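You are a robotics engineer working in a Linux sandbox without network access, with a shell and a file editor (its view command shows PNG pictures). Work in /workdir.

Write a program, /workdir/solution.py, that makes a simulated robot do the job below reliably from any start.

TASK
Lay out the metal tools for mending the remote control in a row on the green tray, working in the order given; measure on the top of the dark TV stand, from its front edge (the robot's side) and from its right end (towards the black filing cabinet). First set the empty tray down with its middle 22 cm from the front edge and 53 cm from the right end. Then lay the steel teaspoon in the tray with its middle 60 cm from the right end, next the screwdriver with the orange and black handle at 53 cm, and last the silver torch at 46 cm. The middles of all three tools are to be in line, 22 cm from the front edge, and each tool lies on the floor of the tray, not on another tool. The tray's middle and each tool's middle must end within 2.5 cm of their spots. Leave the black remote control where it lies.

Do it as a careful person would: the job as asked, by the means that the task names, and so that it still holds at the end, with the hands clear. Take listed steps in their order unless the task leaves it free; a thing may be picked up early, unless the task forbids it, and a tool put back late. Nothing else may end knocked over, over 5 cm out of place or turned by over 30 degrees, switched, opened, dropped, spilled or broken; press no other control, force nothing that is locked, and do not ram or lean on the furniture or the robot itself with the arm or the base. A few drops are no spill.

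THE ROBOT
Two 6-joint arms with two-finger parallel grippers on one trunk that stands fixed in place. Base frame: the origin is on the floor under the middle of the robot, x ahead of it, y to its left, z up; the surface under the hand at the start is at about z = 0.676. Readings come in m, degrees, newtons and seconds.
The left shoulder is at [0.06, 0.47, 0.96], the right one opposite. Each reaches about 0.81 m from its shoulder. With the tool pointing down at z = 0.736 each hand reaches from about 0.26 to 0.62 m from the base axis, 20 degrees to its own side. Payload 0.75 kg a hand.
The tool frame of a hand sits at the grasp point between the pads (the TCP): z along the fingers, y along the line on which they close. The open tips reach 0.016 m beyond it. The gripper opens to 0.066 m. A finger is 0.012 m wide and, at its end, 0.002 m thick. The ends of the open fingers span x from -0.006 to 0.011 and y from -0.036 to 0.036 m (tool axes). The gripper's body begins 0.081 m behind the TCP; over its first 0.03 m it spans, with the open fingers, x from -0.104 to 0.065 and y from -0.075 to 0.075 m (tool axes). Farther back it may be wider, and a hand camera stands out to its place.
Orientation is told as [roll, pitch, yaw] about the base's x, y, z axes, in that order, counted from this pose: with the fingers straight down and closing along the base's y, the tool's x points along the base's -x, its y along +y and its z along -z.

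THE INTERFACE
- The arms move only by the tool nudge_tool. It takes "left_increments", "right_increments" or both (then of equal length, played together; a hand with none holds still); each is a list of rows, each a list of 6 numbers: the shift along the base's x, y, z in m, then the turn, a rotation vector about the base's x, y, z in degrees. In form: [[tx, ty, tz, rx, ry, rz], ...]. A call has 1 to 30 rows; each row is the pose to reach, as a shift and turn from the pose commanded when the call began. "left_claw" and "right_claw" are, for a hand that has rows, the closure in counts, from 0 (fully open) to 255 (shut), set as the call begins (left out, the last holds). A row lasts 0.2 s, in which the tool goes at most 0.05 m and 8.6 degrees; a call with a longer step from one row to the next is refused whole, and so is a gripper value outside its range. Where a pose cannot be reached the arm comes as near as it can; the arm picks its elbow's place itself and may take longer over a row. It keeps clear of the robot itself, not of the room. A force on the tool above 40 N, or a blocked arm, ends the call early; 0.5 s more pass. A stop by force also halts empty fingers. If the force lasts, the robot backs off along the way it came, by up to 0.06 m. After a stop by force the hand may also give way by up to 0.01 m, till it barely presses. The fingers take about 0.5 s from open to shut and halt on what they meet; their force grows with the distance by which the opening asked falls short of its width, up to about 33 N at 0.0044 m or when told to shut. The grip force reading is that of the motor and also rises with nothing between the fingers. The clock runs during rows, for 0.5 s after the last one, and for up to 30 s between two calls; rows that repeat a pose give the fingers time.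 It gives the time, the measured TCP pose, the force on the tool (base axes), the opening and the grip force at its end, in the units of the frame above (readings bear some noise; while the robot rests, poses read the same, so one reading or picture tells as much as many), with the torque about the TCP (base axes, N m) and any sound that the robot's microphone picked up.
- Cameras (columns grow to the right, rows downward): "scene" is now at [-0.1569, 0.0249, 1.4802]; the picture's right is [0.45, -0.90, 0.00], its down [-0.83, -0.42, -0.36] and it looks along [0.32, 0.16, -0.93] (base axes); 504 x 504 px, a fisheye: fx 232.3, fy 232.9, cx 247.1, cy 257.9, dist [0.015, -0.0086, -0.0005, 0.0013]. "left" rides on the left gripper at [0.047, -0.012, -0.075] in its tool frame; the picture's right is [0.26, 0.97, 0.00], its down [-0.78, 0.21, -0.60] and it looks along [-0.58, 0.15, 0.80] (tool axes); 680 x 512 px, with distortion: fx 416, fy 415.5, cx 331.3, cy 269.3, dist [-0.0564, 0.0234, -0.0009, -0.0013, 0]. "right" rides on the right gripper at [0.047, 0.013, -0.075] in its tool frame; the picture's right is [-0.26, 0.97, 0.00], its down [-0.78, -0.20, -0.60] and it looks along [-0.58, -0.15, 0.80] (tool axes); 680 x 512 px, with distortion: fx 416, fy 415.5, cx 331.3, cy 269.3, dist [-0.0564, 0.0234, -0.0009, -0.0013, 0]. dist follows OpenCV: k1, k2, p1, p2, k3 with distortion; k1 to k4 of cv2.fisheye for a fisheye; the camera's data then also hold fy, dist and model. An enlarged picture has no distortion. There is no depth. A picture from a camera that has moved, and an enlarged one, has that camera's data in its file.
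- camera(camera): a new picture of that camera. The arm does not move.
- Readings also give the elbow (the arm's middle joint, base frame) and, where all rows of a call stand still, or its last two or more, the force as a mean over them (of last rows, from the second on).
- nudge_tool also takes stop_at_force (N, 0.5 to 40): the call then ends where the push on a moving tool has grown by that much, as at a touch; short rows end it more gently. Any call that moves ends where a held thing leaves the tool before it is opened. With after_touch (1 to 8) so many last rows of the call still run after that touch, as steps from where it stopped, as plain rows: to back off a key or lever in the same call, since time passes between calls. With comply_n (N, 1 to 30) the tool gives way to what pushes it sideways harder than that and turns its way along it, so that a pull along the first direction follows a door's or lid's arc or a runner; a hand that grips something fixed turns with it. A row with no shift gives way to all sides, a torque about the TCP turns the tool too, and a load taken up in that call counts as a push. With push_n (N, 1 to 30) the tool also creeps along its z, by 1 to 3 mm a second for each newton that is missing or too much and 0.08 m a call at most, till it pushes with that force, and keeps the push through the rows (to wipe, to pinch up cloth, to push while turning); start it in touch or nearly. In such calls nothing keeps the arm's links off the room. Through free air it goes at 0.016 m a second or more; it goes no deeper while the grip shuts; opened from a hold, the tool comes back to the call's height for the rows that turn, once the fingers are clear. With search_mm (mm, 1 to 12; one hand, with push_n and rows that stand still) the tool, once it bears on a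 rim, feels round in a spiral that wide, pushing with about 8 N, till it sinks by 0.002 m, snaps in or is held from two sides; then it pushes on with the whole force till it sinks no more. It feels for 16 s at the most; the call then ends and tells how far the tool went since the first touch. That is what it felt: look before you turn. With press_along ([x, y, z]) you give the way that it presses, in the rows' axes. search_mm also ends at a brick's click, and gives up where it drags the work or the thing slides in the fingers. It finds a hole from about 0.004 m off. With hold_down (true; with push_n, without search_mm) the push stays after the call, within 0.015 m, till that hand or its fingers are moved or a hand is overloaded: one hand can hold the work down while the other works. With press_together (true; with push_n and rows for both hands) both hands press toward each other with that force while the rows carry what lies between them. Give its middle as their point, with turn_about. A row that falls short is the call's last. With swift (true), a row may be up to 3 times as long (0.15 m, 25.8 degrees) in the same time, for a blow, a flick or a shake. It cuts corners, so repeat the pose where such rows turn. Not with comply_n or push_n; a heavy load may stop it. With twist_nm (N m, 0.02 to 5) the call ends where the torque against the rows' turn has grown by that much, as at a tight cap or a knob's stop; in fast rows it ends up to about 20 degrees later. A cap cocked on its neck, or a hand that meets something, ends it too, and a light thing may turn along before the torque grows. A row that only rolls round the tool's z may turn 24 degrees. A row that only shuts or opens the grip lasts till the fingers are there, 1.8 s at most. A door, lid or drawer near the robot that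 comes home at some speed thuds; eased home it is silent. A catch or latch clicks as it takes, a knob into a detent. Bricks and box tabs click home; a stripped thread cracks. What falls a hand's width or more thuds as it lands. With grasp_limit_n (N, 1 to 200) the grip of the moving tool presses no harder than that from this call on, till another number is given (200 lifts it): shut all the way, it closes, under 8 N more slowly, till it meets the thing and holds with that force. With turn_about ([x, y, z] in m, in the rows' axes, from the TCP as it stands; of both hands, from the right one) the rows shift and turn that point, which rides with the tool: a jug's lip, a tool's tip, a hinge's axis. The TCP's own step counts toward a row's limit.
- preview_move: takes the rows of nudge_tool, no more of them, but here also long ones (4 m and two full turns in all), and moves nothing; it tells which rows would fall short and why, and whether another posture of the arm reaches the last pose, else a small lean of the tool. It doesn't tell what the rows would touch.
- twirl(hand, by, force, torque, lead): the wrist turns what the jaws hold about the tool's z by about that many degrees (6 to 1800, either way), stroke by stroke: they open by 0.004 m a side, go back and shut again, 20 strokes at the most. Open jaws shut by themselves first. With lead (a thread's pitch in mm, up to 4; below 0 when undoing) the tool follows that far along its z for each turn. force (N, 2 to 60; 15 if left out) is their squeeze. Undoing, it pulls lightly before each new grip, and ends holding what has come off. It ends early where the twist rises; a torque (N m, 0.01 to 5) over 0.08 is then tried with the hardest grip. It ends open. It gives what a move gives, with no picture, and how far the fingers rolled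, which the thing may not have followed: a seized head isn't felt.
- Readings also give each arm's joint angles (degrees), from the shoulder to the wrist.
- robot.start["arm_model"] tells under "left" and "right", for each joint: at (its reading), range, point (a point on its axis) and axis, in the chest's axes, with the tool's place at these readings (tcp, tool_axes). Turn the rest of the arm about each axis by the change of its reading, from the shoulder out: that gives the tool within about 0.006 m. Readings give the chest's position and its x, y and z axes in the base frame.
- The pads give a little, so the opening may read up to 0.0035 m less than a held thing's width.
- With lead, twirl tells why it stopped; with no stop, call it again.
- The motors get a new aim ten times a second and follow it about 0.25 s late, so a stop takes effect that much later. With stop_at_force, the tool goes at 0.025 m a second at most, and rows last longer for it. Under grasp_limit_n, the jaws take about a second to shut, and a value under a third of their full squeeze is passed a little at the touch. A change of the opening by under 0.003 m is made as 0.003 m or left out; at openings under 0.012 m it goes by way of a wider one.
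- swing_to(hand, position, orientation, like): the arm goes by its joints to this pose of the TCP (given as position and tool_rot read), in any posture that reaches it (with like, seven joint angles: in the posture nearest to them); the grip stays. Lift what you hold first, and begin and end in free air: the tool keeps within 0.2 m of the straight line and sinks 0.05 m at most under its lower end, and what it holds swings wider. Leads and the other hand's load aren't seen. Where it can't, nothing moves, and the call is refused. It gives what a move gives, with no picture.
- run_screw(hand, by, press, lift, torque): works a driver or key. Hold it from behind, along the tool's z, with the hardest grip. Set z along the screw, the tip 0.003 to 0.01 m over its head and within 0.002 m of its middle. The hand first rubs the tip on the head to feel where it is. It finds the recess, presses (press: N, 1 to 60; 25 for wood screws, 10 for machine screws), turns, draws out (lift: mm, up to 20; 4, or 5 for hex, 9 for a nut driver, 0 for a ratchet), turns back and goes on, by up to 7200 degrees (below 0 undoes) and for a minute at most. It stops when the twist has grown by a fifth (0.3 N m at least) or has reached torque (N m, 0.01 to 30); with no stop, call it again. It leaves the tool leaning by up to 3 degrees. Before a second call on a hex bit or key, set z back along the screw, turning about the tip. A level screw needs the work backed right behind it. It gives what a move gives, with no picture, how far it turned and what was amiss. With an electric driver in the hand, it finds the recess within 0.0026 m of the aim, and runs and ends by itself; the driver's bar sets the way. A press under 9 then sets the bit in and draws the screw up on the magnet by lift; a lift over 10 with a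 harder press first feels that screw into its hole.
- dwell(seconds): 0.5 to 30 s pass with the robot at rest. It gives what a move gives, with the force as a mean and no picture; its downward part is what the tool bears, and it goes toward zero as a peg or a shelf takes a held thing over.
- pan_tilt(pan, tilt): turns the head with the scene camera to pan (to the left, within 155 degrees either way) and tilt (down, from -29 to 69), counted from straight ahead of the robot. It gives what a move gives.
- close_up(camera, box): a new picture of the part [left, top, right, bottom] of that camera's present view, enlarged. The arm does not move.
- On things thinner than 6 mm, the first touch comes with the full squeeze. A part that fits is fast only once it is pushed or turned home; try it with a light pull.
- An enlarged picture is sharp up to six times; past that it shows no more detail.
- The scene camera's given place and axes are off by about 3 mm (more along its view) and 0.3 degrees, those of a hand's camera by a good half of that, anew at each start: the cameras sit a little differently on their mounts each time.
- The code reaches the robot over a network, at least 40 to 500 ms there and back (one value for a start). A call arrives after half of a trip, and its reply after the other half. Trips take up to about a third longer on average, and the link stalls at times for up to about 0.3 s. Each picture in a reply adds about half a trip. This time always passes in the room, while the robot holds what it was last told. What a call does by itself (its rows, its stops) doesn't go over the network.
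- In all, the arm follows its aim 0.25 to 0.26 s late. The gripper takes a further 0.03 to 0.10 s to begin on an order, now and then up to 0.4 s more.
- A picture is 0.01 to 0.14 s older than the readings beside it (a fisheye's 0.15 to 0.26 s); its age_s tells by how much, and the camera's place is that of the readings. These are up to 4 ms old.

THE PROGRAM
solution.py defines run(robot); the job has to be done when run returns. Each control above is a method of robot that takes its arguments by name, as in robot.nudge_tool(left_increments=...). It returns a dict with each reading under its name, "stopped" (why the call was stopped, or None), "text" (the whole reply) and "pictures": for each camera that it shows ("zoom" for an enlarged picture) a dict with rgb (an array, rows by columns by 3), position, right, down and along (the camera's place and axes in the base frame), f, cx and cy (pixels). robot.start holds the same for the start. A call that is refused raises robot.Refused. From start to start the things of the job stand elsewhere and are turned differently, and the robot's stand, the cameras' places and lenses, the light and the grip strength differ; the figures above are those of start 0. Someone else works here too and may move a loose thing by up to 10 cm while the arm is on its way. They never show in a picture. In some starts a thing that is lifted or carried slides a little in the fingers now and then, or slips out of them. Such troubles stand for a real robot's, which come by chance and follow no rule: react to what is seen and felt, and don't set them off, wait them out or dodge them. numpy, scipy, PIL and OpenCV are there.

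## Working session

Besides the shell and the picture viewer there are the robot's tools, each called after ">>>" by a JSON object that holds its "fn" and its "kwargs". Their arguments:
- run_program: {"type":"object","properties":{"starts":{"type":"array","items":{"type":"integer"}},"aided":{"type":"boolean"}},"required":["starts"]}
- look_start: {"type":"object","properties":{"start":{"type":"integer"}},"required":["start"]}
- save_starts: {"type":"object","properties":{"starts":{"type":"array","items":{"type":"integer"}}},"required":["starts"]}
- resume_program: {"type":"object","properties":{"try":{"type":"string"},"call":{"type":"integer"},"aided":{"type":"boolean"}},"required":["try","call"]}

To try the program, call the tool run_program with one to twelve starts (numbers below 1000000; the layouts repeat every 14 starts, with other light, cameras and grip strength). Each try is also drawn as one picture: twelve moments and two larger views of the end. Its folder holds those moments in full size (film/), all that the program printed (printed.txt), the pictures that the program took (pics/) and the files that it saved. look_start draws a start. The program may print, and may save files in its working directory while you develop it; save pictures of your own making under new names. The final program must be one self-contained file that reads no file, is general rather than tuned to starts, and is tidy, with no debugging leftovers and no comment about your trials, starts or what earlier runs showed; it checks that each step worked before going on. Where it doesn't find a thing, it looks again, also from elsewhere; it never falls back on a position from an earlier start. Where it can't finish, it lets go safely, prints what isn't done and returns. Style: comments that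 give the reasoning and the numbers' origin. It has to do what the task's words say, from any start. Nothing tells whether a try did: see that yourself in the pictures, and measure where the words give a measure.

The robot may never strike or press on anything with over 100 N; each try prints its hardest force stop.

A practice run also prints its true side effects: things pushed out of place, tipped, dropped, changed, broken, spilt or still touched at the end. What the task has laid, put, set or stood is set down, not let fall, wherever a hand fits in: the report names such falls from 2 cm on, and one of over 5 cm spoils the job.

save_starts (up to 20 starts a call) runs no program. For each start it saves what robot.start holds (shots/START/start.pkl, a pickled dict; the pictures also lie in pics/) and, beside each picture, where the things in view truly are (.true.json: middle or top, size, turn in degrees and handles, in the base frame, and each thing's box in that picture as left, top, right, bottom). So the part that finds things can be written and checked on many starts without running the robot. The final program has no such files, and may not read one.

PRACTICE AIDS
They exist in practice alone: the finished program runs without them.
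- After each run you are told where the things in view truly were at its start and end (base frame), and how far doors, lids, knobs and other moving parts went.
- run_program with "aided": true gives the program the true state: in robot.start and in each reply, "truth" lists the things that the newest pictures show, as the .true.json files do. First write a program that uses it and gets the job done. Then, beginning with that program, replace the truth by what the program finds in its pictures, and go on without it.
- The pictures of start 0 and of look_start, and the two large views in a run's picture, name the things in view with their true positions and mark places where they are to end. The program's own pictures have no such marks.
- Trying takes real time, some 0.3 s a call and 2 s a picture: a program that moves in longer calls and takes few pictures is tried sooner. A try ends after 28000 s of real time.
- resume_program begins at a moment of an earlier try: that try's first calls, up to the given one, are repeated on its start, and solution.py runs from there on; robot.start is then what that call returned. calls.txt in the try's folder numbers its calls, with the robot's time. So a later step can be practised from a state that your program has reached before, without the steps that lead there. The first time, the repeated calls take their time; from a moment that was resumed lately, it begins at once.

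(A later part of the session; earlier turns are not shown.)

```bash
cd /workdir && cat src/d_arm.py src/e_plan.py
```

```text
# ---------------------------------------------------------------- the arms

FULL_OPENING = 0.066
# Out of the head camera's sight of the top; the left hand also keeps off the exercise ball.
PARKING = {'left': np.array([0.24, 0.38, 1.05]), 'right': np.array([0.26, -0.44, 1.05])}
# A finger's cross-sections from the tip up: z, x from and to, y from and to beyond the opening.
FINGER = np.array([[16, -3, 11, 0, 2], [-45, -28, 26, 3, 23], [-56, -28, 28, 4, 26]]) * MM
# How far friction holds each joint back from its aim, and how far the shoulder sags per metre of
# reach, as aims and readings differ.
FRICTION_LAG = np.array([0.15, 1.15, 0.5, 0.1, 0.22, 0.12]) * DEG
SAG_PER_REACH = np.array([0, -3.1, -0.5, 0, 0, 0]) * DEG
# Spread of the errors between read and true pose: six joint zeros, lean of the arm's foot, shift
# and turn against the head camera's frame, shift and turn of the hand camera on its mount.
ERROR_SPREAD = np.r_[np.array([0.7, 0.3, 0.4, 3.0, 1.3, 2.5]) * DEG, [0.6 * DEG] * 3,
                     [5.2 * MM] * 3, [0.45 * DEG] * 3, [1.8 * MM] * 3, [0.2 * DEG] * 3]
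# What those errors leave unexplained from one picture to the next.
ERROR_DRIFT = np.r_[np.zeros(9), [1.0 * MM] * 3, [0.15 * DEG] * 3, np.zeros(6)]


def fingers(opening):
    """The corners of both fingers in tool axes, by finger and cross-section."""
    return np.array([[[(x, side * (opening / 2 + y), z) for x in xs for y in ys]
                      for z, xs, ys in zip(FINGER[:, 0], FINGER[:, 1:3], FINGER[:, 3:])] for side in (1, -1)])


class Arm:
    """One arm. Poses (p, R) are true ones, in the frame that the head camera measures in."""

    def __init__(self, robot, side):
        self.robot, self.side = robot, side
        self.sign = 1 if side == 'left' else -1
        model, chest = robot.start['arm_model'][side], np.array(robot.start['chest position'])
        self.joints = [i for i, (low, high) in enumerate(model['range']) if high > low]
        self.home = np.radians(model['at'])[self.joints]
        self.limits = np.radians(model['range'])[self.joints]
        self.pivots = np.array(model['point'])[self.joints] + chest
        self.axes = unit(np.array(model['axis'])[self.joints])
        self.tool = np.array(model['tcp']) + chest, squared_up(model['tool_axes'])
        self.shoulder = self.pivots[1]
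        self.error, self.doubt = np.zeros(len(ERROR_SPREAD)), np.diag(ERROR_SPREAD ** 2)
        self.lag, self.sag, self.way = FRICTION_LAG.copy(), np.zeros(6), np.zeros(6)
        self.read(robot.start)
        self.aim = p, R = self.reading
        camera = View(robot.start['pictures'][side])
        self.mount = (camera.p - p) @ R, R.T @ camera.R

    def read(self, reply):
        self.opening = reply[self.side + '_opening']
        self.q = np.radians(reply[self.side + '_joint angles'])[self.joints]
        self.note(np.array(reply[self.side + '_position']), from_rpy(reply[self.side + '_tool_rot']))

    def note(self, p, R):
        """Take in a reading of the tool's pose, which is finer than that of the joints."""
        at, facing, jacobian = self.chain(self.q)
        self.reading, self.q = (p, R), self.q + self.correction(jacobian, p - at, R @ facing.T)

    @staticmethod
    def correction(jacobian, shift, turn):
        return np.linalg.solve(jacobian.T @ jacobian + 1e-5 * np.eye(6), jacobian.T @ np.r_[shift, rotvec(turn)])

    def chain(self, q):
        """The tool's pose by the arm model, and its Jacobian."""
        R, shift, pivots, axes = np.eye(3), np.zeros(3), [], []
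        for pivot, axis, angle in zip(self.pivots, self.axes, q - self.home):
            pivots.append(R @ pivot + shift)
            axes.append(R @ axis)
            R = R @ rot(axis * angle)
            shift = pivots[-1] - R @ pivot
        p = R @ self.tool[0] + shift
        return p, R @ self.tool[1], np.vstack([np.cross(axes, p - np.array(pivots)).T, np.transpose(axes)])

    def true_pose(self, q):
        """The tool's pose with the errors learnt so far, and its Jacobian."""
        zeros, lean, shift, turn = np.split(self.error[:15], [6, 9, 12])
        p, R, jacobian = self.chain(q + zeros)
        return self.shoulder + rot(lean) @ (p - self.shoulder) + shift, rot(turn + lean) @ R, jacobian

    @property
    def pose(self):
        return self.true_pose(self.q)[:2]

    def solve(self, p, R, q=None):
        """Joint angles for a pose, near q or else with the elbow up; None if out of reach."""
        if q is None:
            q = self.home.copy()
            out, out_home = p - self.shoulder, self.tool[0] - self.shoulder
            swing = wrap(np.arctan2(out[1], out[0]) - np.arctan2(out_home[1], out_home[0]))
            twist = R @ self.tool[1].T
            q[0] += swing * self.axes[0, 2]
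            q[5] += (np.arctan2(twist[1, 0] - twist[0, 1], twist[0, 0] + twist[1, 1]) - swing) * self.axes[5, 2]
            q[5] = wrap(q[5])
        for _ in range(30):
            at, facing, jacobian = self.true_pose(q)
            if max(np.abs(p - at).max(), np.abs(R - facing).max()) < 1e-4:
                return q
            step = self.correction(jacobian, p - at, R @ facing.T)
            q = q + step * min(1, 0.3 / np.abs(step).max())
        return None

    def route(self, start, p, R, step):
        """Joint angles along a straight line from the angles start to a pose, one set a row."""
        p0, R0, _ = self.true_pose(start)
        end = self.solve(p, R)
        if end is None:
            raise Setback(f'the {self.side} hand cannot reach its next pose')
        # The turn about the vertical goes the way round that keeps the wrist inside its range.
        _, _, z, w = Rotation.from_matrix(R @ R0.T).as_quat()
        rough = (end - start)[[0, 5]] @ self.axes[[0, 5], 2]
        twist = rough + wrap(2 * np.arctan2(z, w) - rough)
        lean = rotvec(rot(-twist * UP) @ R @ R0.T)
        rows = max(np.linalg.norm(p - p0) / step, (abs(twist) + np.linalg.norm(lean)) / (6 * DEG), 1)
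        route = [start]
        for t in np.linspace(0, 1, int(np.ceil(rows)) + 1)[1:]:
            route.append(self.solve(p0 + t * (p - p0), rot(t * twist * UP) @ rot(t * lean) @ R0, route[-1]))
            if route[-1] is None or np.any((route[-1] < self.limits[:, 0]) | (route[-1] > self.limits[:, 1])):
                raise Setback(f'the way of the {self.side} hand leaves its reach')
        return route[1:]

    def play(self, poses, **options):
        """Send poses of the arm model as rows, in as many calls as they need."""
        steps, (p0, R0) = [], self.aim
        for p, R in poses:   # a row may go 50 mm and 8.6 degrees
            turn = rotvec(R @ R0.T)
            parts = int(max(np.linalg.norm(p - p0) / 0.045, np.linalg.norm(turn) / (8 * DEG))) + 1
            steps += [(p0 + t * (p - p0), rot(t * turn) @ R0) for t in np.arange(1, parts + 1) / parts]
            p0, R0 = p, R
        for first in range(0, len(steps), 20):   # 20 rows turn less than half a turn
            batch, (p0, R0) = steps[first:first + 20], self.aim
            rows = [np.r_[p - p0, rotvec(R @ R0.T) / DEG].tolist() for p, R in batch]
            reply = self.robot.nudge_tool(**{self.side + '_increments': rows}, **options)
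            self.read(reply)
            self.aim = batch[-1]
            if reply['stopped']:
                self.aim, self.way = self.reading, np.zeros(6)
                raise Setback(f'the {self.side} arm stopped: {reply["stopped"]}')

    def move(self, p, R, step=0.025, free=True):
        """Go straight to a pose. Each joint is aimed ahead by its lag, in the way that it turns;
        a move through free air also shows how large lag and sag are at present."""
        before, turned_at, poses = self.way, self.q, []
        for q in self.route(self.q, p, R, step):
            clear_way = np.abs(q - turned_at) > 0.08 * DEG   # less is not worth a reversal
            self.way = np.where(clear_way, np.sign(q - turned_at), self.way)
            turned_at = np.where(clear_way, q, turned_at)
            sag = self.sag + SAG_PER_REACH * np.linalg.norm((self.chain(q)[0] - self.shoulder)[:2])
            poses.append(self.chain(q + sag + self.way * self.lag)[:2])
        self.play(poses + poses[-1:])
        if free:
            short = 0.7 * np.clip(q - self.q, -1.5 * DEG, 1.5 * DEG)   # a part of it is chance
            by_lag = np.where(self.way * before < 0, 0.4 * short, 0)
            self.lag = np.clip(self.lag + self.way * by_lag, 0.5 * FRICTION_LAG, 1.6 * FRICTION_LAG)
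            self.sag = np.clip(self.sag + short - by_lag, -3 * DEG, 3 * DEG)
        return p - self.pose[0]

    def settle(self, p, R, within=2 * MM, step=0.025):
        """Move, and repeat while the hand rests too far from the pose."""
        for _ in range(4):
            miss = self.move(p, R, step)
            if np.linalg.norm(miss) < within:
                return
        if np.linalg.norm(miss) > within + 6 * MM:
            raise Setback(f'the {self.side} hand stays {np.linalg.norm(miss) / MM:.0f} mm short')

    def grip(self, opening):
        claw = int(np.clip(round(255 * (1 - opening / FULL_OPENING)), 0, 255))
        self.play([self.aim] * 4, **{self.side + '_claw': claw})

    def park(self):
        """Go out of the head camera's way. After swing_to the aim is known exactly, as it is not
        at the start or after a stop."""
        place = PARKING[self.side]
        try:
            self.move(place, DOWN, step=0.035, free=False)
        except Setback as trouble:
            print(trouble)
        self.read(self.robot.swing_to(hand=self.side, position=place.tolist(), orientation=[0, 0, 0]))
        self.aim, self.way = (place, DOWN), np.zeros(6)

    def picture(self):
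        """The hand camera's picture, with the fingers blanked."""
        view = View(self.robot.camera(camera=self.side)['pictures'][self.side])
        R = view.R @ self.mount[1].T
        p = view.p - R @ self.mount[0]
        self.note(p, R)
        for finger in fingers(self.opening) @ R.T + p:
            view.clear[cover(view, np.linspace(finger[:-1], finger[1:], 8).reshape(-1, 3), 12)] = 0
        return self.posed(view)

    def posed(self, view):
        """The picture with its camera where the errors learnt so far put it."""
        view, (p, R) = copy.copy(view), self.pose
        view.p = p + R @ (self.mount[0] + self.error[15:18])
        view.R = R @ rot(self.error[18:]) @ self.mount[1]
        return view

    def effect(self, point):
        """How a point of the hand shifts and turns with each of the errors."""
        p, R, jacobian = self.true_pose(self.q)
        at_tool = np.c_[jacobian, np.vstack([turning(p - self.shoulder), np.eye(3)]), np.eye(6)]
        return np.c_[np.vstack([rigid(point[None], p)[0], np.eye(6)[3:]]) @ at_tool, np.kron(np.eye(2), R)]

    def calibrate(self, view, things):
        """Match a hand picture against things at known places and learn the arm's errors from it,
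        as a Kalman filter does. Gives each thing as the picture places it, with its agreement."""
        self.doubt = self.doubt + np.diag(ERROR_DRIFT ** 2)
        for first in (True, False):
            view = self.posed(view)
            effect = self.effect(view.p)
            outlines = [thing.outline(view.p) for thing in things]
            outline = [np.concatenate(part) for part in zip(*outlines)]
            owner = np.repeat(np.arange(len(things)), [len(points) for points, _, _ in outlines])
            # Besides the camera, each thing may move by the little that its place is unsure.
            motion = np.concatenate([-rigid(outline[0], view.p)] + [
                rigid(outline[0], thing.p)[..., [0, 1, 2, 5]] * (owner == i)[:, None, None]
                for i, thing in enumerate(things)], axis=2)
            doubt = np.diag(np.r_[np.zeros(6), *[
                (3 * MM, 3 * MM, 0.7 * MM, 1.2 * DEG) if thing.shape in TOOLS else
                (1.5 * MM, 1.5 * MM, 0.7 * MM, 0.15 * DEG) for thing in things]] ** 2)
            doubt[:6, :6] = expected = effect @ self.doubt @ effect.T
            unsure = np.trace(expected[3:, 3:]) > (2 * DEG) ** 2
            x, left, agreement = match(view, outline, motion, doubt, 3000 if unsure and first else 600)
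            shares = [share(agreement[owner == i]) for i in range(len(things))]
            if np.nansum(agreement) < 15 or not np.nanmax(shares + [0]) > 0.45:
                return [(thing, np.minimum(part, 0)) for thing, part in zip(things, shares)]
            gain = self.doubt @ effect.T @ np.linalg.inv(expected)
            self.error = self.error + gain @ x[:6]
            if np.linalg.norm(x[3:6]) < 2 * DEG:   # a larger turn is fitted again from where it led
                break
        self.doubt = self.doubt - gain @ (expected - left[:6, :6]) @ gain.T
        return [(thing.moved(np.array([dx, dy, 0, 0, 0, turn])), part)
                for thing, (dx, dy, _, turn), part in zip(things, x[6:].reshape(-1, 4), shares)]


# ---------------------------------------------------------------- choosing how to hold and where to put

LINK, HAND = 0.303, 0.2      # upper arm or forearm; wrist to grasp point (from the arm model)
LONGEST_REACH = 0.58         # elbow bent by 34 degrees; straighter, friction alone trips the force stop
STEEPEST_ARM = 77 * DEG      # upper arm from the vertical, 4 degrees short of its limit
LEAST_WRIST_BEND = 14 * DEG  # a straight wrist lines up two joints, which then swing wildly
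DECK_EDGE, DECK_TOP = 0.19, 0.85   # the robot's deck, with a margin
DECK_SHADOW = 0.27           # nearer than this the head camera does not see the stand
PAD_MIDDLE = 3.5 * MM        # along the tool's x
HOVER = 0.13                 # from this height the hand camera sees a whole tool
CARRY = {TRAY: 0.04, SPOON: 0.065, SCREWDRIVER: 0.065, TORCH: 0.065}   # tools clear the 40 mm rim
PITCHES, ROLLS = range(-40, 41, 10), (0, -10, 10, -20, 20, -30, 30)
PLAIN = np.s_[:2 * len(PITCHES), :3]   # a tool's grips at its balance point, with little roll

Plan = collections.namedtuple('Plan', 'cost arm thing pick target place')


class Grip(collections.namedtuple('Grip', 'p R width cost row')):
    """The tool's pose in a thing's frame and the thing's width there; or a table of such."""

    def at(self, index):
        return Grip(*(field[index] for field in self))

    def on(self, thing, height=0.0):
        """The tool's pose on a thing, drawn back along the fingers until it is so much higher."""
        R = thing.R @ self.R
        return thing.placed(self.p) + R[..., 2] * height / np.minimum(R[..., 2:, 2], -0.7), R


@functools.cache
def grips(shape):
    """The ways to hold a shape: a row for each place and pitch, a column for each roll.
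    Pitch leans the hand along the thing or the tray's wall and gives reach. Roll leans it across;
    a tool just turns about its axis with that, so it may differ between taking and laying."""
    places = []   # (point, heading, width, the fingertips' height over the ground, cost)
    if shape is TRAY:   # held off the middle or by a short wall it sags more
        x, y = TRAY_HALF - TRAY_WALL / 2
        for side in (-1, 1):
            places += [([side * x, off * MM, 0.022], np.pi / 2, TRAY_WALL, 7 * MM, abs(off) / 7) for off in (0, -35, 35)]
            places += [([0, side * y, 0.022], 0, TRAY_WALL, 7 * MM, 3)]
    else:   # a deep grip is safer; a shallow one leaves the lower fingertip room to roll
        for along, cost in shape.grasps.items():
            half, height = (np.interp(along * MM, shape.rings[:, 0, 0], shape.rings[:, 0, k]) for k in (1, 2))
            places += [([along * MM, 0, height], 0, 2 * half, max(height - depth, 2.5 * MM), cost + extra)
                       for depth, extra in ((max(9 * MM, 0.6 * height), 0), (5.5 * MM, 2))]
    table, per_roll = [], 4 if shape is SPOON else 1   # rolled jaws tip the flat spoon on its edge
    for (point, heading, width, lowest, cost), flip, pitch in itertools.product(places, (0, np.pi), PITCHES):
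        leant = rot([0, pitch * DEG, 0]) @ DOWN
        tip = ((fingers(0)[0, 0] - [PAD_MIDDLE, 0, 0]) @ leant[2]).min()
        pad = np.array([PAD_MIDDLE, 0, (point[2] + tip - lowest) / leant[2, 2]])
        table.append([(point - R @ pad, R, width, cost + (pitch / 30) ** 4 + per_roll * (roll / 10) ** 2, len(table))
                      for roll in (ROLLS[:1] if shape is TRAY else ROLLS)
                      for R in [rot((heading + flip) * UP) @ rot([roll * DEG, 0, 0]) @ leant]])
    return Grip(*(np.array([[entry[k] for entry in row] for row in table]) for k in range(5)))


@functools.cache
def hand_points():
    """Points on each shut finger, and on the gripper's body with its cameras, in tool axes."""
    corners = fingers(0)
    levels = np.linspace(corners[:, 0], corners[:, 1], 13, axis=1)
    body = ([(x, y, -0.081) for x in (-0.035, 0, 0.035) for y in np.linspace(-0.075, 0.075, 7)]
            + [(x, y, z) for x, z in ((0.065, -0.065), (0.04, -0.06), (-0.125, -0.1)) for y in (-0.025, 0, 0.025)])
    return (*np.linspace(levels[..., :2, :], levels[..., 2:, :], 5, axis=1).reshape(2, -1, 3), np.array(body))


def clears_ball(stand, p, R):
    """Spheres about the fingers, the gripper's body and the wrist, each with 20 mm to spare."""
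    ball = stand.spot(*BALL_SPOT) + BALL_RADIUS * UP
    return np.all([np.linalg.norm(p - back * R[..., 2] - ball, axis=-1) > BALL_RADIUS + radius
                   for back, radius in ((0, 0.06), (0.09, 0.14), (HAND, 0.11))], axis=0)


class Surroundings:
    """All that a hand has to keep clear of while it handles one shape."""

    def __init__(self, stand, things, shape):
        self.stand = stand
        others = [thing.surface for thing in things.values() if thing.shape is not shape]
        self.tree = cKDTree(np.vstack(others + [[0, 0, 0]]))

    def room(self, thing, grip):
        """How far each finger and the gripper's body are from all else when shut on a thing.
        The fingers are tried nearer together, so that a slight overlap shows as less than zero."""
        (p, R), rooms = grip.on(thing), []
        tucked = np.minimum(grip.width / 2, 8 * MM)
        for part, side in zip(hand_points(), (1, -1, 0)):
            middle = p + side * R[..., 1] * (grip.width / 2 - tucked)[..., None]
            points = middle[..., None, :] + part @ R.swapaxes(-1, -2)
            room = self.tree.query(points, distance_upper_bound=0.04)[0].min(-1)
            height = points[..., 2].min(-1) - min(thing.p[2], TOP + TRAY_FLOOR)
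            if side:   # on a rolled hand the lower finger sinks as it opens, and would drag the tray along
                to_ground = (height - 1.5 * MM) / np.maximum(-side * R[..., 2, 1], 0.01) - tucked
                room = np.minimum(np.where(room > 4 * MM, room - tucked, -np.inf), 2 * to_ground)
            else:
                room = np.where(np.minimum(room, height) > 8 * MM, np.minimum(room, height), -np.inf)
            barred = (self.stand.local(points)[..., 0] > 0.01) | (points[..., 0] < DECK_EDGE) & (points[..., 2] < DECK_TOP)
            rooms.append(np.where(barred.any(-1), -np.inf, np.minimum(room, 0.03)))   # the wall is just behind
        return np.array(rooms)

    def costs(self, arm, thing, table):
        """The cost of each grip on a thing; infinite where it lacks reach or room."""
        p, R = table.on(thing)
        wrist = p - HAND * R[..., 2] - arm.shoulder
        reach = np.linalg.norm(wrist, axis=-1)
        slope, half_bend = np.arccos(wrist[..., 2] / reach), np.arccos(np.minimum(reach / (2 * LINK), 1))
        outward = (R[..., :2, 2] * unit(wrist[..., :2])).sum(-1)
        wrist_bend = np.pi - np.arctan2(outward, -R[..., 2, 2]) - slope - half_bend
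        twist = np.abs(wrap(np.arctan2(R[..., 1, 1], R[..., 0, 1]) - np.pi / 2 - np.arctan2(wrist[..., 1], wrist[..., 0])))
        within = ((reach < LONGEST_REACH) & (slope - half_bend < STEEPEST_ARM) & (wrist_bend > LEAST_WRIST_BEND)
                  & (twist < 160 * DEG) & clears_ball(self.stand, p, R) & clears_ball(self.stand, *table.on(thing, HOVER)))
        room = np.full(within.shape, -np.inf)
        room[within] = self.room(thing, table.at(within)).min(0)
        # Each shortfall counts by its square, in units of what is barely worth avoiding.
        shortfalls = [(reach - 0.48) / 0.045, (reach - 0.555) / 0.006, twist / 2.5, (30 * DEG - wrist_bend) / (12 * DEG),
                      (28 * MM - room) / (9 * MM), (8 * MM - room) / (2.5 * MM)]
        return np.where(room > -4 * MM, table.cost + (np.maximum(shortfalls, 0) ** 2).sum(0), np.inf)


def pairings(arm, table, thing, pick_costs, target, place_costs):
    """Plans that take a thing and lay it at a target with grips of the same row."""
    totals = pick_costs.min(1) + place_costs.min(1)
    return [Plan(totals[i], arm, thing, table.at((i, pick_costs[i].argmin())), target, table.at((i, place_costs[i].argmin())))
            for i in np.flatnonzero(np.isfinite(totals))]


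def cheapest_picks(arm, around, thing, count):
    """The rows of grips with which a thing is taken most easily, and their costs."""
    costs = around.costs(arm, thing, grips(thing.shape))
    rows = [row for row in np.argsort(costs.min(1))[:count] if np.isfinite(costs[row].min())]
    return grips(thing.shape).at(rows), costs[rows]


def direct_plans(arms, around, thing, targets):
    return [plan for arm in arms for table, costs in [cheapest_picks(arm, around, thing, 60)] for target in targets
            for plan in pairings(arm, table, thing, costs, target, around.costs(arm, target, table))]


def is_sound(plan, stand):
    """Whether the whole way, from parking to parking, lies within the arm's reach and joint
    ranges and clear of the ball."""
    arm, lift = plan.arm, CARRY[plan.thing.shape] * UP
    (a, A), (b, B), parking = plan.pick.on(plan.thing), plan.place.on(plan.target), (PARKING[arm.side], DOWN)
    way = [arm.solve(*parking)]
    try:
        for pose in (plan.pick.on(plan.thing, HOVER), (a, A), (a + lift, A), (b + lift, B), (b, B),
                     plan.place.on(plan.target, HOVER), parking):
            way += arm.route(way[-1], *pose, 0.04)
    except Setback:
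        return False
    return (np.all((way > arm.limits[:, 0] + 3 * DEG) & (way < arm.limits[:, 1] - 3 * DEG))
            and all(clears_ball(stand, *arm.true_pose(q)[:2]) for q in way))


def inside(points, thing, margin):
    """Which points lie over a tray, grown by a margin."""
    return np.all(np.abs(thing.local(points)[..., :2]) < TRAY_HALF + margin, axis=-1)


def sweeps(tray, motion, thing):
    """Whether the tray comes too near a thing as it moves. The remote cannot be put aside for a
    mere margin, as it has to stay where it is."""
    margin = 0 if thing.shape is REMOTE else 8 * MM
    return any(inside(thing.surface, tray.moved(t * motion), margin).any() for t in np.linspace(0, 1, 8)[1:])


def tray_stopover_plans(arms, around, tray, motion, others):
    """Plans that take the tray part of the way, to where another grip serves for the rest."""
    plans = []
    for part, outward in patch((0.25, 0.5, 0.75), (0, 0.02, 0.04, 0.06)):
        leg = part * motion + [outward, 0, 0, 0, 0, 0]
        spot = tray.moved(leg)
        if around.stand.margin(spot.surface).min() > 0 and not any(sweeps(tray, leg, thing) for thing in others):
            onward = min([plan.cost for plan in direct_plans(arms, around, spot, [tray.moved(motion)])] + [60])
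            plans += [plan._replace(cost=plan.cost + onward + 8 - part) for plan in direct_plans(arms, around, tray, [spot])]
    return plans


def stopover_plans(arms, around, later, thing, goals, tray, keep_out):
    """Plans that lay a tool on a free spot, in the head camera's view and outside the tray
    places keep_out. Their costs include the way on from that spot to the tool's goal."""
    stand, shape = around.stand, thing.shape
    hull, plain = shape.surface[::len(shape.surface) // 60], grips(shape).at(PLAIN)
    spots = []
    for front, right in patch(np.arange(0.04, STAND_DEPTH, 0.02), np.arange(0.1, 0.9, 0.03)):
        at = stand.spot(front, right)
        for quarter in range(4):
            spot = Thing(shape, at, stand.yaw + quarter * np.pi / 2, ground(at, tray))
            points = spot.placed(hull)
            if (stand.margin(points).min() > 0.025 and points[:, 0].min() > DECK_SHADOW
                    and np.linalg.norm(at - thing.p) > 0.02
                    and not any(inside(points, place, 0.025).any() for place in keep_out)
                    and around.tree.query(points, distance_upper_bound=0.02)[0].min() > 0.02):
                spots.append(spot)
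    # Tried are the spots that both arms reach best, and those nearest to the tool.
    spots.sort(key=lambda spot: max(np.linalg.norm(spot.placed(plain.p.mean((0, 1))) - arm.shoulder) for arm in arms))
    spots = spots[:180] + sorted(spots[180:], key=lambda spot: np.linalg.norm(spot.p - thing.p))[:60]
    picks = {arm: cheapest_picks(arm, around, thing, 14) for arm in arms}
    ends = {arm: np.min([later.costs(arm, goal, plain) for goal in goals], axis=(0, 2)) for arm in arms}
    plans = []
    for spot in spots:
        takes = {arm: later.costs(arm, spot, plain).min(1) for arm in arms}
        onward = min(np.minimum(takes[arm] + ends[arm], 2 * takes[arm] + 18).min() for arm in arms)   # or by one more stop
        plans += [plan._replace(cost=plan.cost + onward + 3)
                  for arm, (table, costs) in picks.items() if np.isfinite(onward) and len(costs)
                  for plan in pairings(arm, table, thing, costs, spot, around.costs(arm, spot, table))]
    return plans
```

```bash
cd /workdir && cat src/f_job.py
```

```text
# ---------------------------------------------------------------- the job

# The task allows 25 mm and the head camera measures to about 6 mm. A thing is laid again while it
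# is over GOOD off; once the job has gone on from it, only when it is over STILL_GOOD off.
GOOD, STILL_GOOD = 10 * MM, 18 * MM
MOST_ROUNDS = 40
# Poses (x, y, heading) from which the left hand looks over the stand; mirrored for the right.
LOOKOUTS = [(0.40, 0.25, 0), (0.40, 0.20, -70), (0.29, 0.33, -90), (0.29, 0.20, -90), (0.29, 0.05, -90)]


class Moved(Setback):
    """A hand has seen its thing in another pose, from which the job is planned anew."""


class Job:
    def __init__(self, robot):
        self.robot = robot
        self.arms = [Arm(robot, 'left'), Arm(robot, 'right')]
        self.stand, self.things, self.head = None, {}, None
        self.calibrated, self.met = set(), set()
        self.corrections, self.failures = collections.Counter(), collections.Counter()
        self.load = None         # the grip that a hand is shut with
        self.unsettled = set()   # still to be set down by hand, wherever they lie: what has slipped, for one

    # ------------------------------------------------ looking

    def turn_head(self, pan, tilt):
        self.robot.pan_tilt(pan=pan, tilt=tilt)
        self.robot.dwell(seconds=0.5)
        self.head = View(self.robot.camera(camera='scene')['pictures']['scene'])

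    def enlarged(self, x, y):
        """A head picture of the top around a point; 136 pixels span the stand's depth."""
        u, v = np.rint(self.head.project(np.array([x, y, TOP])))
        box = [int(u - 68), int(v - 68), int(u + 68), int(v + 68)]
        return View(self.robot.close_up(camera='scene', box=box)['pictures']['zoom'])

    def landmarks(self):
        return [self.stand] + [thing for shape, thing in self.things.items() if shape is not REMOTE]

    def look_out(self, arm, x, y, heading):
        arm.move(np.array([x, arm.sign * y, TOP + 0.22]), rot(arm.sign * heading * DEG * UP) @ DOWN, step=0.035)
        view = arm.picture()
        arm.calibrate(view, self.landmarks())
        return arm.posed(view)

    def get_ready(self, arm):
        arm.grip(FULL_OPENING)
        if arm not in self.calibrated:
            for lookout in LOOKOUTS[:2]:
                self.look_out(arm, *lookout)
            self.calibrated.add(arm)

    def survey(self):
        """Find everything anew. What is missed is sought with the head turned, then by the hands."""
        self.things = {}
        for other_way in (None, (0, 38), (0, 50)):
            if other_way:
                self.turn_head(*other_way)
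            view = stitched([self.enlarged(0.5, y) for y in (0.36, -0.38, 0.0)])
            self.stand = find_stand(view) or self.stand
            if self.stand:
                self.things = find_things(view, self.stand, self.things, self.unsettled)
            if not self.missing():
                return
        for arm in self.arms:
            if self.stand and self.missing():
                try:
                    self.get_ready(arm)
                    for lookout in LOOKOUTS:
                        if self.missing():
                            view = self.look_out(arm, *lookout)
                            self.things = find_things(view, self.stand, self.things, self.unsettled)
                finally:
                    arm.park()

    def missing(self):
        return [shape for shape in SPOTS if shape not in self.things]

    def sight(self, arm, thing, close=False):
        """Look at a thing from above; gives it as it lies to the hand. From close up the fingers
        may hide it, which tells nothing against it."""
        shape, view = thing.shape, arm.picture()
        seen, agreement = next(one for one in arm.calibrate(view, self.landmarks()) if one[0].shape is shape)
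        if close and np.isnan(agreement):
            return thing
        # Pushed along its own edges a thing still half fits, so a better fit nearby is sought too.
        rivals = [refit(arm.posed(view), seen, 25 * MM, 6 * DEG)]
        if shape in self.unsettled and shape in TOOLS and not close:
            rivals.append(refit_fallen(arm.posed(view), seen, self.things.get(TRAY)))
        for rival, better in rivals:
            if better > np.nan_to_num(agreement) + 0.08:
                seen, agreement = rival, better
        if not agreement > (0.3 if close else 0.45):
            raise Setback(f'the {shape.name} is not where it was seen')
        self.things[shape] = seen
        return seen

    def in_hand(self, arm, shape, grip):
        """A held tool as the grip should have it, and as the hand camera sees it (or None)."""
        view, (p, R) = arm.picture(), arm.pose
        meant = Thing(shape, p, 0)
        meant.R = R @ grip.R.T
        meant.p = p - meant.R @ grip.p
        spread = [6 * MM, 1.5 * MM, 3 * MM, 1 * DEG, 6 * DEG, 1.5 * DEG]   # it slides and swivels between the pads
        seen, agreement = fit(view, meant, np.kron(np.eye(2), R) * spread, p)
        return meant, seen if agreement > 0.4 else None

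    def check_tray(self):
        """Someone may have moved the tray since the survey."""
        tray = self.things[TRAY]
        now, agreement = refit(self.enlarged(*tray.p[:2]), tray, 15 * MM, 3 * DEG)
        if agreement < 0.3 or np.linalg.norm(now.p - tray.p) > 8 * MM:
            raise Setback('the tray is not where it was seen')

    # ------------------------------------------------ handling

    def holds(self, arm):
        """Empty jaws read zero; on a thing they read up to 3.5 mm too little."""
        return self.load is not None and max(self.load.width - 7 * MM, 0.7 * MM) < arm.opening < self.load.width + 6 * MM

    def gaps(self, thing, grip, widest):
        """How far each finger stands off a thing: half the room beside it."""
        room = Surroundings(self.stand, self.things, thing.shape).room(thing, grip)
        return np.clip(room[:2] / 2, 2 * MM, widest)

    def take(self, arm, thing, grip):
        """Come in along the fingers and shut them on the thing. Someone may move it meanwhile, so
        the hand looks at each stage and goes lower only when the thing has stayed where it was."""
        shape, planned = thing.shape, thing
        self.get_ready(arm)
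        for height in (HOVER, 0.07):
            arm.move(*grip.on(thing, height), step=0.035)
            thing = self.sight(arm, thing)
            if thing.differs(planned) > 12 * MM:
                raise Moved(f'the {shape.name} lies otherwise than it seemed')
        # The jaws open more to the side with more room; shutting, they push the thing to their middle.
        gaps = self.gaps(thing, grip, 14 * MM)
        offset = grip.R[:, 1] * (gaps[0] - gaps[1]) / 2
        # A spoon that has fallen on its face lies flat, so the fingertips go right down to the ground.
        grip = grip._replace(p=grip.p + offset - 2.5 * MM * UP * (shape is SPOON and shape in self.unsettled))
        arm.grip(grip.width + gaps.sum())
        arm.settle(*grip.on(thing, 0.04), step=0.01)
        for height in (0.018, 0):   # in two stages, so a finger that lands on something presses lightly
            (before, R), thing = grip.on(thing), self.sight(arm, thing, close=True)
            along, across, _ = np.abs((grip.on(thing)[0] - before) @ R)
            if along > 10 * MM or across > 4 * MM:
                raise Setback(f'the {shape.name} has moved')
            miss = arm.move(*grip.on(thing, height), step=0.005, free=height > 0)
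            if np.linalg.norm(miss) > 8 * MM:
                raise Setback(f'the fingers met something above the {shape.name}')
        self.load = grip
        self.unsettled.add(shape)
        arm.grip(0)
        if not self.holds(arm):
            raise Setback(f'the fingers did not get the {shape.name}')
        return thing

    def lift(self, arm, thing, grip, height):
        """Lift the load; a tool goes higher by as much as an end of it hangs. Gives the height."""
        p, R = arm.pose
        arm.move(p + height * UP, R, step=0.012)
        if thing.shape in TOOLS:
            meant, seen = self.in_hand(arm, thing.shape, grip)
            hangs = meant.surface[:, 2].min() - seen.surface[:, 2].min() if seen else 25 * MM
            if hangs > 8 * MM:
                height += hangs
                arm.move(p + height * UP, R, step=0.012)
        return height

    def lay(self, arm, target, grip, height, check=None):
        """Carry the load over a target, lower it until it bears on the ground, and let go."""
        shape, (p, R) = target.shape, grip.on(target)
        arm.move(p + height * UP, R, step=0.02)
        if check:
            check()
        if shape in TOOLS:
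            meant, seen = self.in_hand(arm, shape, grip)
            if seen:   # aim off by as much as it has slid
                p, R = grip.on(target.moved(np.r_[(meant.p - seen.p)[:2], 0, wrap(meant.yaw - seen.yaw) * UP]))
        arm.settle(p + height * UP, R, within=3 * MM, step=0.01)
        if height > 0.04:
            arm.move(p + 0.026 * UP, R, step=0.008)
        self.lower(arm, p, R)
        if not self.holds(arm):
            raise Setback(f'the {shape.name} has slipped out')
        if arm.pose[0][2] - p[2] > 22 * MM:   # more than it can have slid between the pads
            raise Setback(f'something lies under the {shape.name}')
        self.release(arm, max(self.gaps(target, grip, 8 * MM).min(), 3 * MM))

    def lower(self, arm, p, R):
        """Go down to just below p in short steps, until the load keeps the hand above its aim.
        The force reading is no help here: it is mostly friction."""
        for above in np.arange(-2 * MM, arm.pose[0][2] - p[2] - 4 * MM, 7 * MM)[::-1]:
            if arm.move(p + above * UP, R, step=0.004, free=False)[2] < -5 * MM:
                return

    def release(self, arm, gap):
        """Stop pressing first, or the hand would drop to the ground as it opens."""
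        width, self.load = self.load.width, None
        try:
            arm.move(*arm.pose, free=False)
        finally:
            arm.grip(min(max(width, arm.opening) + 2 * gap, FULL_OPENING))

    def withdraw(self, arm):
        """Set down whatever is still held, draw the fingers straight back and park."""
        try:
            if self.holds(arm):
                p, R = arm.pose
                self.lower(arm, np.r_[p[:2], TOP + self.load.p[2]], R)
        except Setback as trouble:
            print(trouble)
        if self.load:
            self.release(arm, 5 * MM)
        for height, step in ((0.075, 0.008), (HOVER + 0.025, 0.025)):
            p, R = arm.pose
            try:
                if p[2] < TOP + height:
                    arm.move(p + R[:, 2] * (TOP + height - p[2]) / min(R[2, 2], -0.7), R, step=step)
            except Setback as trouble:
                print(trouble)
        arm.park()

    def transfer(self, plan):
        arm, shape = plan.arm, plan.thing.shape
        # A tray with tools in it is only eased over the top, so that they do not roll.
        laden = shape is TRAY and any(inside(self.things[tool].p, plan.thing, 0) for tool in TOOLS if tool in self.things)
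        height = 8 * MM if laden else CARRY[shape]
        try:
            thing = self.take(arm, plan.thing, plan.pick)
            try:
                height = self.lift(arm, thing, plan.pick, height)
                self.lay(arm, plan.target, plan.place, height, self.check_tray if shape is not TRAY else None)
            except Setback:
                if self.holds(arm):   # back to where it came from
                    p, R = arm.pose
                    arm.move(np.r_[p[:2], max(p[2], plan.pick.on(thing)[0][2] + height)], R, step=0.012)
                    self.lay(arm, thing, plan.pick, height)
                raise
            self.unsettled.discard(shape)
        finally:
            self.withdraw(arm)

    # ------------------------------------------------ deciding

    def goals(self, shape, tray=None):
        """A thing on its spot, either way round. The screwdriver is only 40 mm shorter than the
        tray is deep, so the tools' line lies halfway between the spots and the tray's middle."""
        spot, yaw, z = self.stand.spot(*SPOTS[shape]), self.stand.yaw, TOP
        if tray:
            spot = spot - tray.R[:, 0] * tray.local(spot)[0] / 2
            yaw, z = tray.yaw, TOP + TRAY_FLOOR
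        return [Thing(shape, spot, yaw + turn, z) for turn in (0, np.pi)]

    def distance(self, shape):
        return np.linalg.norm((self.things[shape].p - self.stand.spot(*SPOTS[shape]))[:2])

    def is_met(self, shape):
        if shape not in self.things or TRAY not in self.things or shape in self.unsettled:
            return False
        thing, content = self.things[shape], shape in self.met or self.corrections[shape] >= 3
        askew = abs(wrap(thing.yaw - self.stand.yaw, np.pi))
        if self.distance(shape) > (STILL_GOOD if content else GOOD):
            return False
        if shape is TRAY:
            return askew < (8 if content else 4) * DEG
        apart = all(thing.clearance(self.things[tool]) > 2 * MM for tool in TOOLS[:TOOLS.index(shape)] if tool in self.things)
        return askew < (25 if content else 12) * DEG and apart and inside(thing.surface, self.things[TRAY], 0).all()

    def unmet(self):
        return [shape for shape in SPOTS if not self.is_met(shape)]

    def choose(self, plans):
        """The cheapest sound plan; a grip costs more for each time that it has failed."""
        plans = [plan._replace(cost=plan.cost + 2 * self.failures[plan.arm, plan.thing.shape, plan.pick.row])
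                 for plan in plans]
        return next((plan for plan in sorted(plans, key=lambda plan: plan.cost)[:80] if is_sound(plan, self.stand)), None)

    def stopovers(self, shape, tray_then, keep_out):
        around = Surroundings(self.stand, self.things, shape)
        later = Surroundings(self.stand, {**self.things, TRAY: tray_then}, shape)
        return stopover_plans(self.arms, around, later, self.things[shape],
                              self.goals(shape, tray_then), self.things[TRAY], keep_out)

    def plan_tray(self):
        """Move the tray, or first a tool that lies in its way or would be hemmed in by it."""
        tray = self.things[TRAY]
        motion = np.r_[self.goals(TRAY)[0].p - tray.p, wrap(self.stand.yaw - tray.yaw, np.pi) * UP]
        way = [tray.moved(t * motion) for t in np.linspace(0, 1, 8)]
        outside = [thing for thing in self.things.values() if not inside(thing.surface, tray, 5 * MM).all()]
        for thing in outside:
            shape, in_way = thing.shape, sweeps(tray, motion, thing)
            if shape is REMOTE:
                if in_way:
                    raise Setback('the remote control lies in the way of the tray')
                continue
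            upright = grips(shape).at((PITCHES.index(0), 0))
            room = Surroundings(self.stand, {TRAY: way[-1]}, shape).room(thing, upright).min()
            if in_way or (room < 16 * MM and inside(thing.surface, way[-1], 0.05).any()):
                plan = self.choose(self.stopovers(shape, way[-1], way))
                if plan or in_way:
                    return plan
        around = Surroundings(self.stand, self.things, TRAY)
        plan = self.choose(direct_plans(self.arms, around, tray, way[-1:]))
        if not plan or plan.cost > 12:
            plan = self.choose([plan] * bool(plan) + tray_stopover_plans(self.arms, around, tray, motion, outside))
        return plan

    def plan_tool(self, shape):
        """Lay a tool on its spot, or first where a hand that reaches the spot can take it well.
        Another tool goes aside first if it lies on that spot, has fallen on this one or hems it in."""
        tray, thing = self.things[TRAY], self.things[shape]
        goals = self.goals(shape, tray)
        others = sorted((self.things[tool] for tool in TOOLS if tool is not shape and tool in self.things), key=thing.clearance)
        for other in others:
            if other.clearance(goals[0]) < 8 * MM or other.shape in self.unsettled and other.clearance(thing) < 4 * MM:
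                plan = self.choose(self.stopovers(other.shape, tray, [tray]))
                if plan:
                    return plan
        if all(other.clearance(goals[0]) > 4 * MM for other in others):
            direct = direct_plans(self.arms, Surroundings(self.stand, self.things, shape), thing, goals)
        else:
            direct = []
        plan = self.choose(direct)
        if not plan or plan.cost > 8:   # a stopover costs at least about that
            plan = self.choose([plan] * bool(plan) + self.stopovers(shape, tray, []))
        if not plan and others and others[0].clearance(thing) < 0.05:
            plan = self.choose(self.stopovers(others[0].shape, tray, [tray]))
        return plan

    def step(self, shape):
        """One transfer towards bringing a shape to its spot; False if none is found."""
        if shape not in self.things:
            print(f'the {shape.name} is not to be seen')
            return False
        plan = self.plan_tray() if shape is TRAY else self.plan_tool(shape)
        if plan is None:
            print(f'no way is found to bring the {shape.name} to its spot')
            return False
        x, y, _ = plan.target.p
        print(f'{plan.arm.side} hand: {plan.thing.shape.name} to x {x:.3f}, y {y:.3f}')
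        self.corrections[shape] += self.distance(shape) < STILL_GOOD
        self.failures[plan.arm, plan.thing.shape, plan.pick.row] += 1
        self.transfer(plan)
        self.failures.clear()
        # To keep the task's order, what comes later and lies in the tray already is laid anew.
        order = list(SPOTS)
        self.unsettled.update(tool for tool in order[order.index(shape) + 1:]
                              if tool in self.things and inside(self.things[tool].p, self.things[TRAY], 0))
        return True

    def work(self):
        for arm in self.arms:
            arm.park()
        self.turn_head(0, 50)
        idle, just_seen = 0, False
        for rounds_left in range(MOST_ROUNDS, -1, -1):
            try:
                if not just_seen:
                    self.survey()
                unmet, just_seen = self.unmet(), False
                if not unmet or not rounds_left or idle >= 3:
                    self.met = set(SPOTS) - set(unmet)
                    return
                self.met = set(itertools.takewhile(lambda shape: shape not in unmet, SPOTS))
                idle = 0 if self.step(unmet[0]) else idle + 1
            except (Setback, self.robot.Refused) as trouble:
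                print(trouble)
                just_seen = isinstance(trouble, Moved)


def run(robot):
    job = Job(robot)
    try:
        job.work()
    except robot.Refused as refusal:
        print(f'The robot refused a call: {refusal}')
    unmet = job.unmet()
    if unmet:
        print('Not done: ' + ', '.join(f'the {shape.name} is not laid on its spot' for shape in unmet) + '.')
    else:
        print('Done: ' + ', '.join(f'{shape.name} {job.distance(shape) / MM:.0f} mm off' for shape in SPOTS) + '.')
```

```bash
cd /workdir && cat dev/wrap.py dev/sab.py dev/ed.py && cat dev/p2.py && ls runs | tail -30
```

```text
# ======== development wrapper ========
import pickle as _pk, time as _time, traceback as _tb, builtins as _b
_run = run
_NAMES={'tray':'tent peg tray','teaspoon':'teaspoon','screwdriver':'cross screwdriver','torch':'torch','remote control':'remote control'}
def _draw(v,things,name):
    im=((v.rgb[...,::-1]/255.)**.7*255).astype(np.uint8).copy()
    im[v.clear==0]=im[v.clear==0]//4*3+np.uint8([40,0,0])
    for t in things:
        if t is None or t.shape is REMOTE and v.p[2]<1.3: continue
        U=v.project(t.outline(v.p)[0] if t.shape is not REMOTE else t.placed(t.shape.rings[1]))
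        for u in U[v.shows(U)]: cv2.circle(im,(int(u[0]*8),int(u[1]*8)),9,(0,255,255),-1,cv2.LINE_AA,3)
    cv2.imwrite(name,im,[cv2.IMWRITE_JPEG_QUALITY,80])
def run(robot):
    F=open('dev.txt','w'); calls=[]; S={'t':0,'truth':{},'n':0}
    def log(*a): _b.print(f"[{len(calls):3d} {S['t']:5.0f}]",*a,file=F,flush=True)
    def pr(*a): _b.print(*a); log('>>',*a)
    globals()['print']=pr
    np.set_printoptions(linewidth=200,suppress=True,precision=1)
    class P:
        Refused=robot.Refused; start=robot.start
        def __getattr__(s,n):
            def f(**k):
                r=getattr(robot,n)(**k); S['t']=r.get('t',S['t'])
                S['truth'].update({t['name']:t for t in r.get('truth',[])})
                q=dict(r); q['pictures']={c:{**p,'rgb':cv2.imencode('.png',p['rgb'])[1]} for c,p in (r.get('pictures') or {}).items()}
                calls.append((n,k,q)); S['last']=r
                if r.get('stopped'): log('STOP',r['stopped'][:70],[r[s+'_position'] for s in ('left','right')])
                return r
            return f
    def tr(name):
        t=S['truth'].get(_NAMES[name]); return t and (np.array(t['centre']),t['yaw'],t.get('tilt'))
    def hook(cls,name,after):
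        old=getattr(cls,name) if cls else globals()[name]
        def new(*a,**k):
            t0=_time.process_time(); r=old(*a,**k); after(r,_time.process_time()-t0,*a,**k); return r
        setattr(cls,name,new) if cls else globals().__setitem__(name,new)
    def a_move(r,dt,arm,p,R,*a,**k):
        log('  move',arm.side[0],np.round((p-[0,0,TOP])/MM).astype(int),'miss',r/MM,'F',S['last'][arm.side+'_force'],'op',round(arm.opening/MM,1))
    hook(Arm,'move',a_move)
    hook(Arm,'grip',lambda r,dt,arm,o: log('  grip',round(o/MM,1),'->',round(arm.opening/MM,1),S['last'][arm.side+'_grip_force']))
    def a_cal(r,dt,arm,view,things):
        p,R=arm.pose; S['n']+=1; _draw(arm.posed(view),[x[0] for x in r],f"v{S['n']:03d}_{arm.side}.jpg")
        log('  cal',S['n'],'dp',(p-S['p0'])/MM,{(t.shape.name[:4] if t.shape else 'st'):round(float(a),2) for t,a in r if a==a})
    def a_pic(r,dt,arm): S['p0']=arm.pose[0]; S['view']=r
    hook(Arm,'calibrate',a_cal); hook(Arm,'picture',a_pic)
    def a_find(r,dt,view,stand,known,*a):
        S['n']+=1; _draw(view,[stand,*r.values()],f"v{S['n']:03d}_survey.jpg"); o=[]
        for sh,t in r.items():
            T=tr(sh.name); o.append(f"{sh.name[:4]} {np.round(t.p[:2]/MM).astype(int)} {t.yaw/DEG:.0f}"+(f" e{np.round((t.p-T[0])[:2]/MM).astype(int)}"+(f" TILT{T[2]} z{T[0][2]}" if T[2] and T[2]>3 else '') if T else ''))
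        log('SURVEY',S['n'],f'{dt:.1f}s goal',np.round(stand.spot(.22,.53)[:2]/MM).astype(int),' | '.join(o))
    hook(None,'find_things',a_find)
    def say(r):
        n=r.pick.row; roll=lambda g: int(round(np.arcsin(g.R[2,1])/DEG))
        return f"{r.arm.side[0]}:{r.thing.shape.name[:4]} c{r.cost:.0f} g{n//18}{'+-'[n//9%2]}p{n%9*10-40} r{roll(r.pick)},{roll(r.place)} ->{r.target.p[0]:.3f},{r.target.p[1]:.3f},{r.target.yaw/DEG:.0f}"
    def a_plan(r,dt,job,*a): log('PLAN',say(r) if r else None,f'{dt:.1f}s','unsettled',[s.name[:4] for s in job.unsettled])
    hook(Job,'plan_tray',a_plan); hook(Job,'plan_tool',a_plan)
    def a_sight(r,dt,job,arm,thing,close=False):
        T=tr(thing.shape.name)
        log('  sight',np.round(r.p[:2]/MM,1),round(r.yaw/DEG,1),'pitch',round(np.arcsin(-r.R[2,0])/DEG),'was',np.round(thing.p[:2]/MM,1),*(('truth',np.round(T[0]/MM),T[1],T[2]) if T else ()))
    hook(Job,'sight',a_sight)
    def a_fit(r,dt,view,*a): S['fit']=(view,r)
    hook(None,'fit',a_fit)
    def a_held(r,dt,job,arm,shape,grip):
        meant,seen=r; v,(t,ag)=S['fit']; S['n']+=1; _draw(v,[t],f"v{S['n']:03d}_held.jpg"); T=tr(shape.name)
        log('  held',S['n'],'agree',round(float(ag),2),'slide',meant.local(t.p)/MM,rotvec(meant.R.T@t.R)/DEG,'seen',np.round(t.p/MM),round(t.yaw/DEG,1),*(('truth',np.round(T[0]/MM),T[1],T[2]) if T else ()))
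    hook(Job,'in_hand',a_held)
    if '_sabotage' in globals(): _sabotage(robot,S,log,hook)
    try: _run(P())
    except Exception: log(_tb.format_exc()); raise
    finally: _pk.dump((robot.start,calls),open('calls.pkl','wb')); F.close()

# ======== sabotage: let go in mid-carry, preferably over the rim or another thing ========
def _sabotage(robot,S,log,hook):
    rng=np.random.default_rng(int(abs(robot.start['left_position'][0]*1e4+robot.start['right_position'][1]*1e6)+SALT)); n=[0]
    old=Job.lay
    def lay(job,arm,target,grip,height,check=None):
        if target.shape in TOOLS and n[0]<3 and rng.random()<.55:
            p0,R0=arm.pose; p1,R1=grip.on(target); p1=p1+height*UP
            route=arm.route(arm.q,p1,R1,0.01); cand=[]
            for q in route:
                p,R,_=arm.true_pose(q); t=Thing(target.shape,p,0); t.R=R@grip.R.T; t.p=p-t.R@grip.p
                i=inside(t.surface,job.things[TRAY],0)
                bad=(i.any() and not i.all()) or any(t.clearance(o)<.002 for o in job.things.values() if o.shape in TOOLS and o.shape is not target.shape)
                cand.append(5 if bad else 1)
            k=rng.choice(len(route),p=np.array(cand)/sum(cand)); n[0]+=1
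            arm.move(*arm.true_pose(route[k])[:2],step=0.02); log('SABOTAGE',target.shape.name,k,len(route),cand[k])
            arm.grip(grip.width+0.012); job.load=None
            raise Setback('SABOTAGE')
        return old(job,arm,target,grip,height,check)
    Job.lay=lay
def sub(f,a,b):
    f={'a':'a_geometry','b':'b_things','c':'c_seeing','d':'d_arm','e':'e_plan','f':'f_job'}.get(f,f); f=f if '.' in f else f'/workdir/src/{f}.py'
    s=open(f).read(); assert s.count(a)==1,(f,a,s.count(a)); open(f,'w').write(s.replace(a,b))
def between(f,a,b,new):
    f={'a':'a_geometry','b':'b_things','c':'c_seeing','d':'d_arm','e':'e_plan','f':'f_job'}.get(f,f); f=f if '.' in f else f'/workdir/src/{f}.py'
    s=open(f).read(); assert s.count(a)==1,(f,a,s.count(a)); i=s.index(a); j=s.index(b,i+1); open(f,'w').write(s[:i]+new+s[j:])
# Monte Carlo of the planner with disturbances and slips
import sys; sys.path[:0]=['/workdir/dev']
from p1 import *
def free(j,t,gap=.003):
    if j.stand.margin(t.surface).min()<0.005: return False
    for o in j.things.values():
        if o.shape is t.shape: continue
        if t.shape is TRAY:
            i=inside(o.surface,t,gap)
            if i.any(): return False
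        elif o.shape is TRAY:
            i=inside(t.surface,o,gap)
            if i.any() and not inside(t.surface,o,-.004).all(): return False
        elif t.clearance(o)<gap: return False
    return True
def settle(j,t):
    if t.shape is not TRAY: t.p[2]=ground(t.p,j.things[TRAY])
    return t
def one(seed):
    rng=np.random.default_rng(seed); j=layout(seed%14); out=[]; nd=ns=0
    e=np.r_[rng.normal(size=2)*.006,0,0,0,0]; j.stand=j.stand.moved(e); j.things={s:t.moved(e) for s,t in j.things.items()}
    for k in range(25):
        u=j.unmet()
        if not u: return seed,True,out
        j.met=set(itertools.takewhile(lambda s: s not in u,SPOTS))
        try: r=j.plan_tray() if u[0] is TRAY else j.plan_tool(u[0])
        except Setback as e: out.append(str(e)); break
        if r is None: out.append('NO PLAN '+u[0].name); break
        sh=r.thing.shape; x=rng.random(); done=False
        if x<.2 and nd<1:
            for _ in range(50):
                a=rng.uniform(0,7); d=rng.uniform(.05,.1)
                t=r.thing.moved(np.r_[d*np.cos(a),d*np.sin(a),0,0,0,rng.normal()*5*DEG])
                if free(j,t,.01) and ground(t.p,j.things[TRAY])==ground(r.thing.p,j.things[TRAY]) or sh is TRAY and free(j,t,.01):
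                    j.things[sh]=t; nd+=1; done=True; out.append(f'PUSH {sh.name[:4]} {t.p[0]:.3f},{t.p[1]:.3f},{t.yaw/DEG:.0f}'); break
        elif x>.7 and ns<3:
            for _ in range(50):
                f=rng.random()
                t=r.thing.moved(np.r_[f*(r.target.p-r.thing.p)+np.r_[rng.normal(size=2)*.006,0],0,0,f*wrap(r.target.yaw-r.thing.yaw)+rng.normal()*(2 if sh is TRAY else 12)*DEG])
                if free(j,t,.001):
                    j.things[sh]=settle(j,t); j.unsettled.add(sh); ns+=1; done=True; out.append(f'SLIP {sh.name[:4]} {t.p[0]:.3f},{t.p[1]:.3f},{t.yaw/DEG:.0f}'); break
        if done: continue
        out.append(say(r)); j.things[sh]=r.target; j.unsettled.discard(sh)
        order=list(SPOTS); j.unsettled.update(t for t in order[order.index(u[0])+1:] if inside(j.things[t].p,j.things[TRAY],0))
    pickle.dump({s.name:(t.p,t.yaw) for s,t in j.things.items()}|{'unsettled':[s.name for s in j.unsettled]},open(f'/workdir/tmp/mc_{seed}.pkl','wb'))
    return seed,False,out
if __name__=='__main__':
    import multiprocessing as mp
    seeds=range(int(sys.argv[1]),int(sys.argv[2])) if sys.argv[1]!='only' else map(int,sys.argv[2:])
    for s,ok,out in mp.Pool(int(__import__('os').environ.get('NP',2))).imap(one,seeds): print(s,s%14,ok,len(out),' | '.join(out),flush=True)
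013_start5
014_start11
014_start2
014_start3
014_start6
014_start7
014_start9
015_start0
015_start1
015_start10
015_start12
015_start13
015_start16
015_start20
015_start21
015_start25
015_start4
015_start5
015_start8
016_start11
017_start0
017_start1
017_start10
017_start25
017_start3
017_start4
017_start5
017_start7
017_start8
017_start9
```

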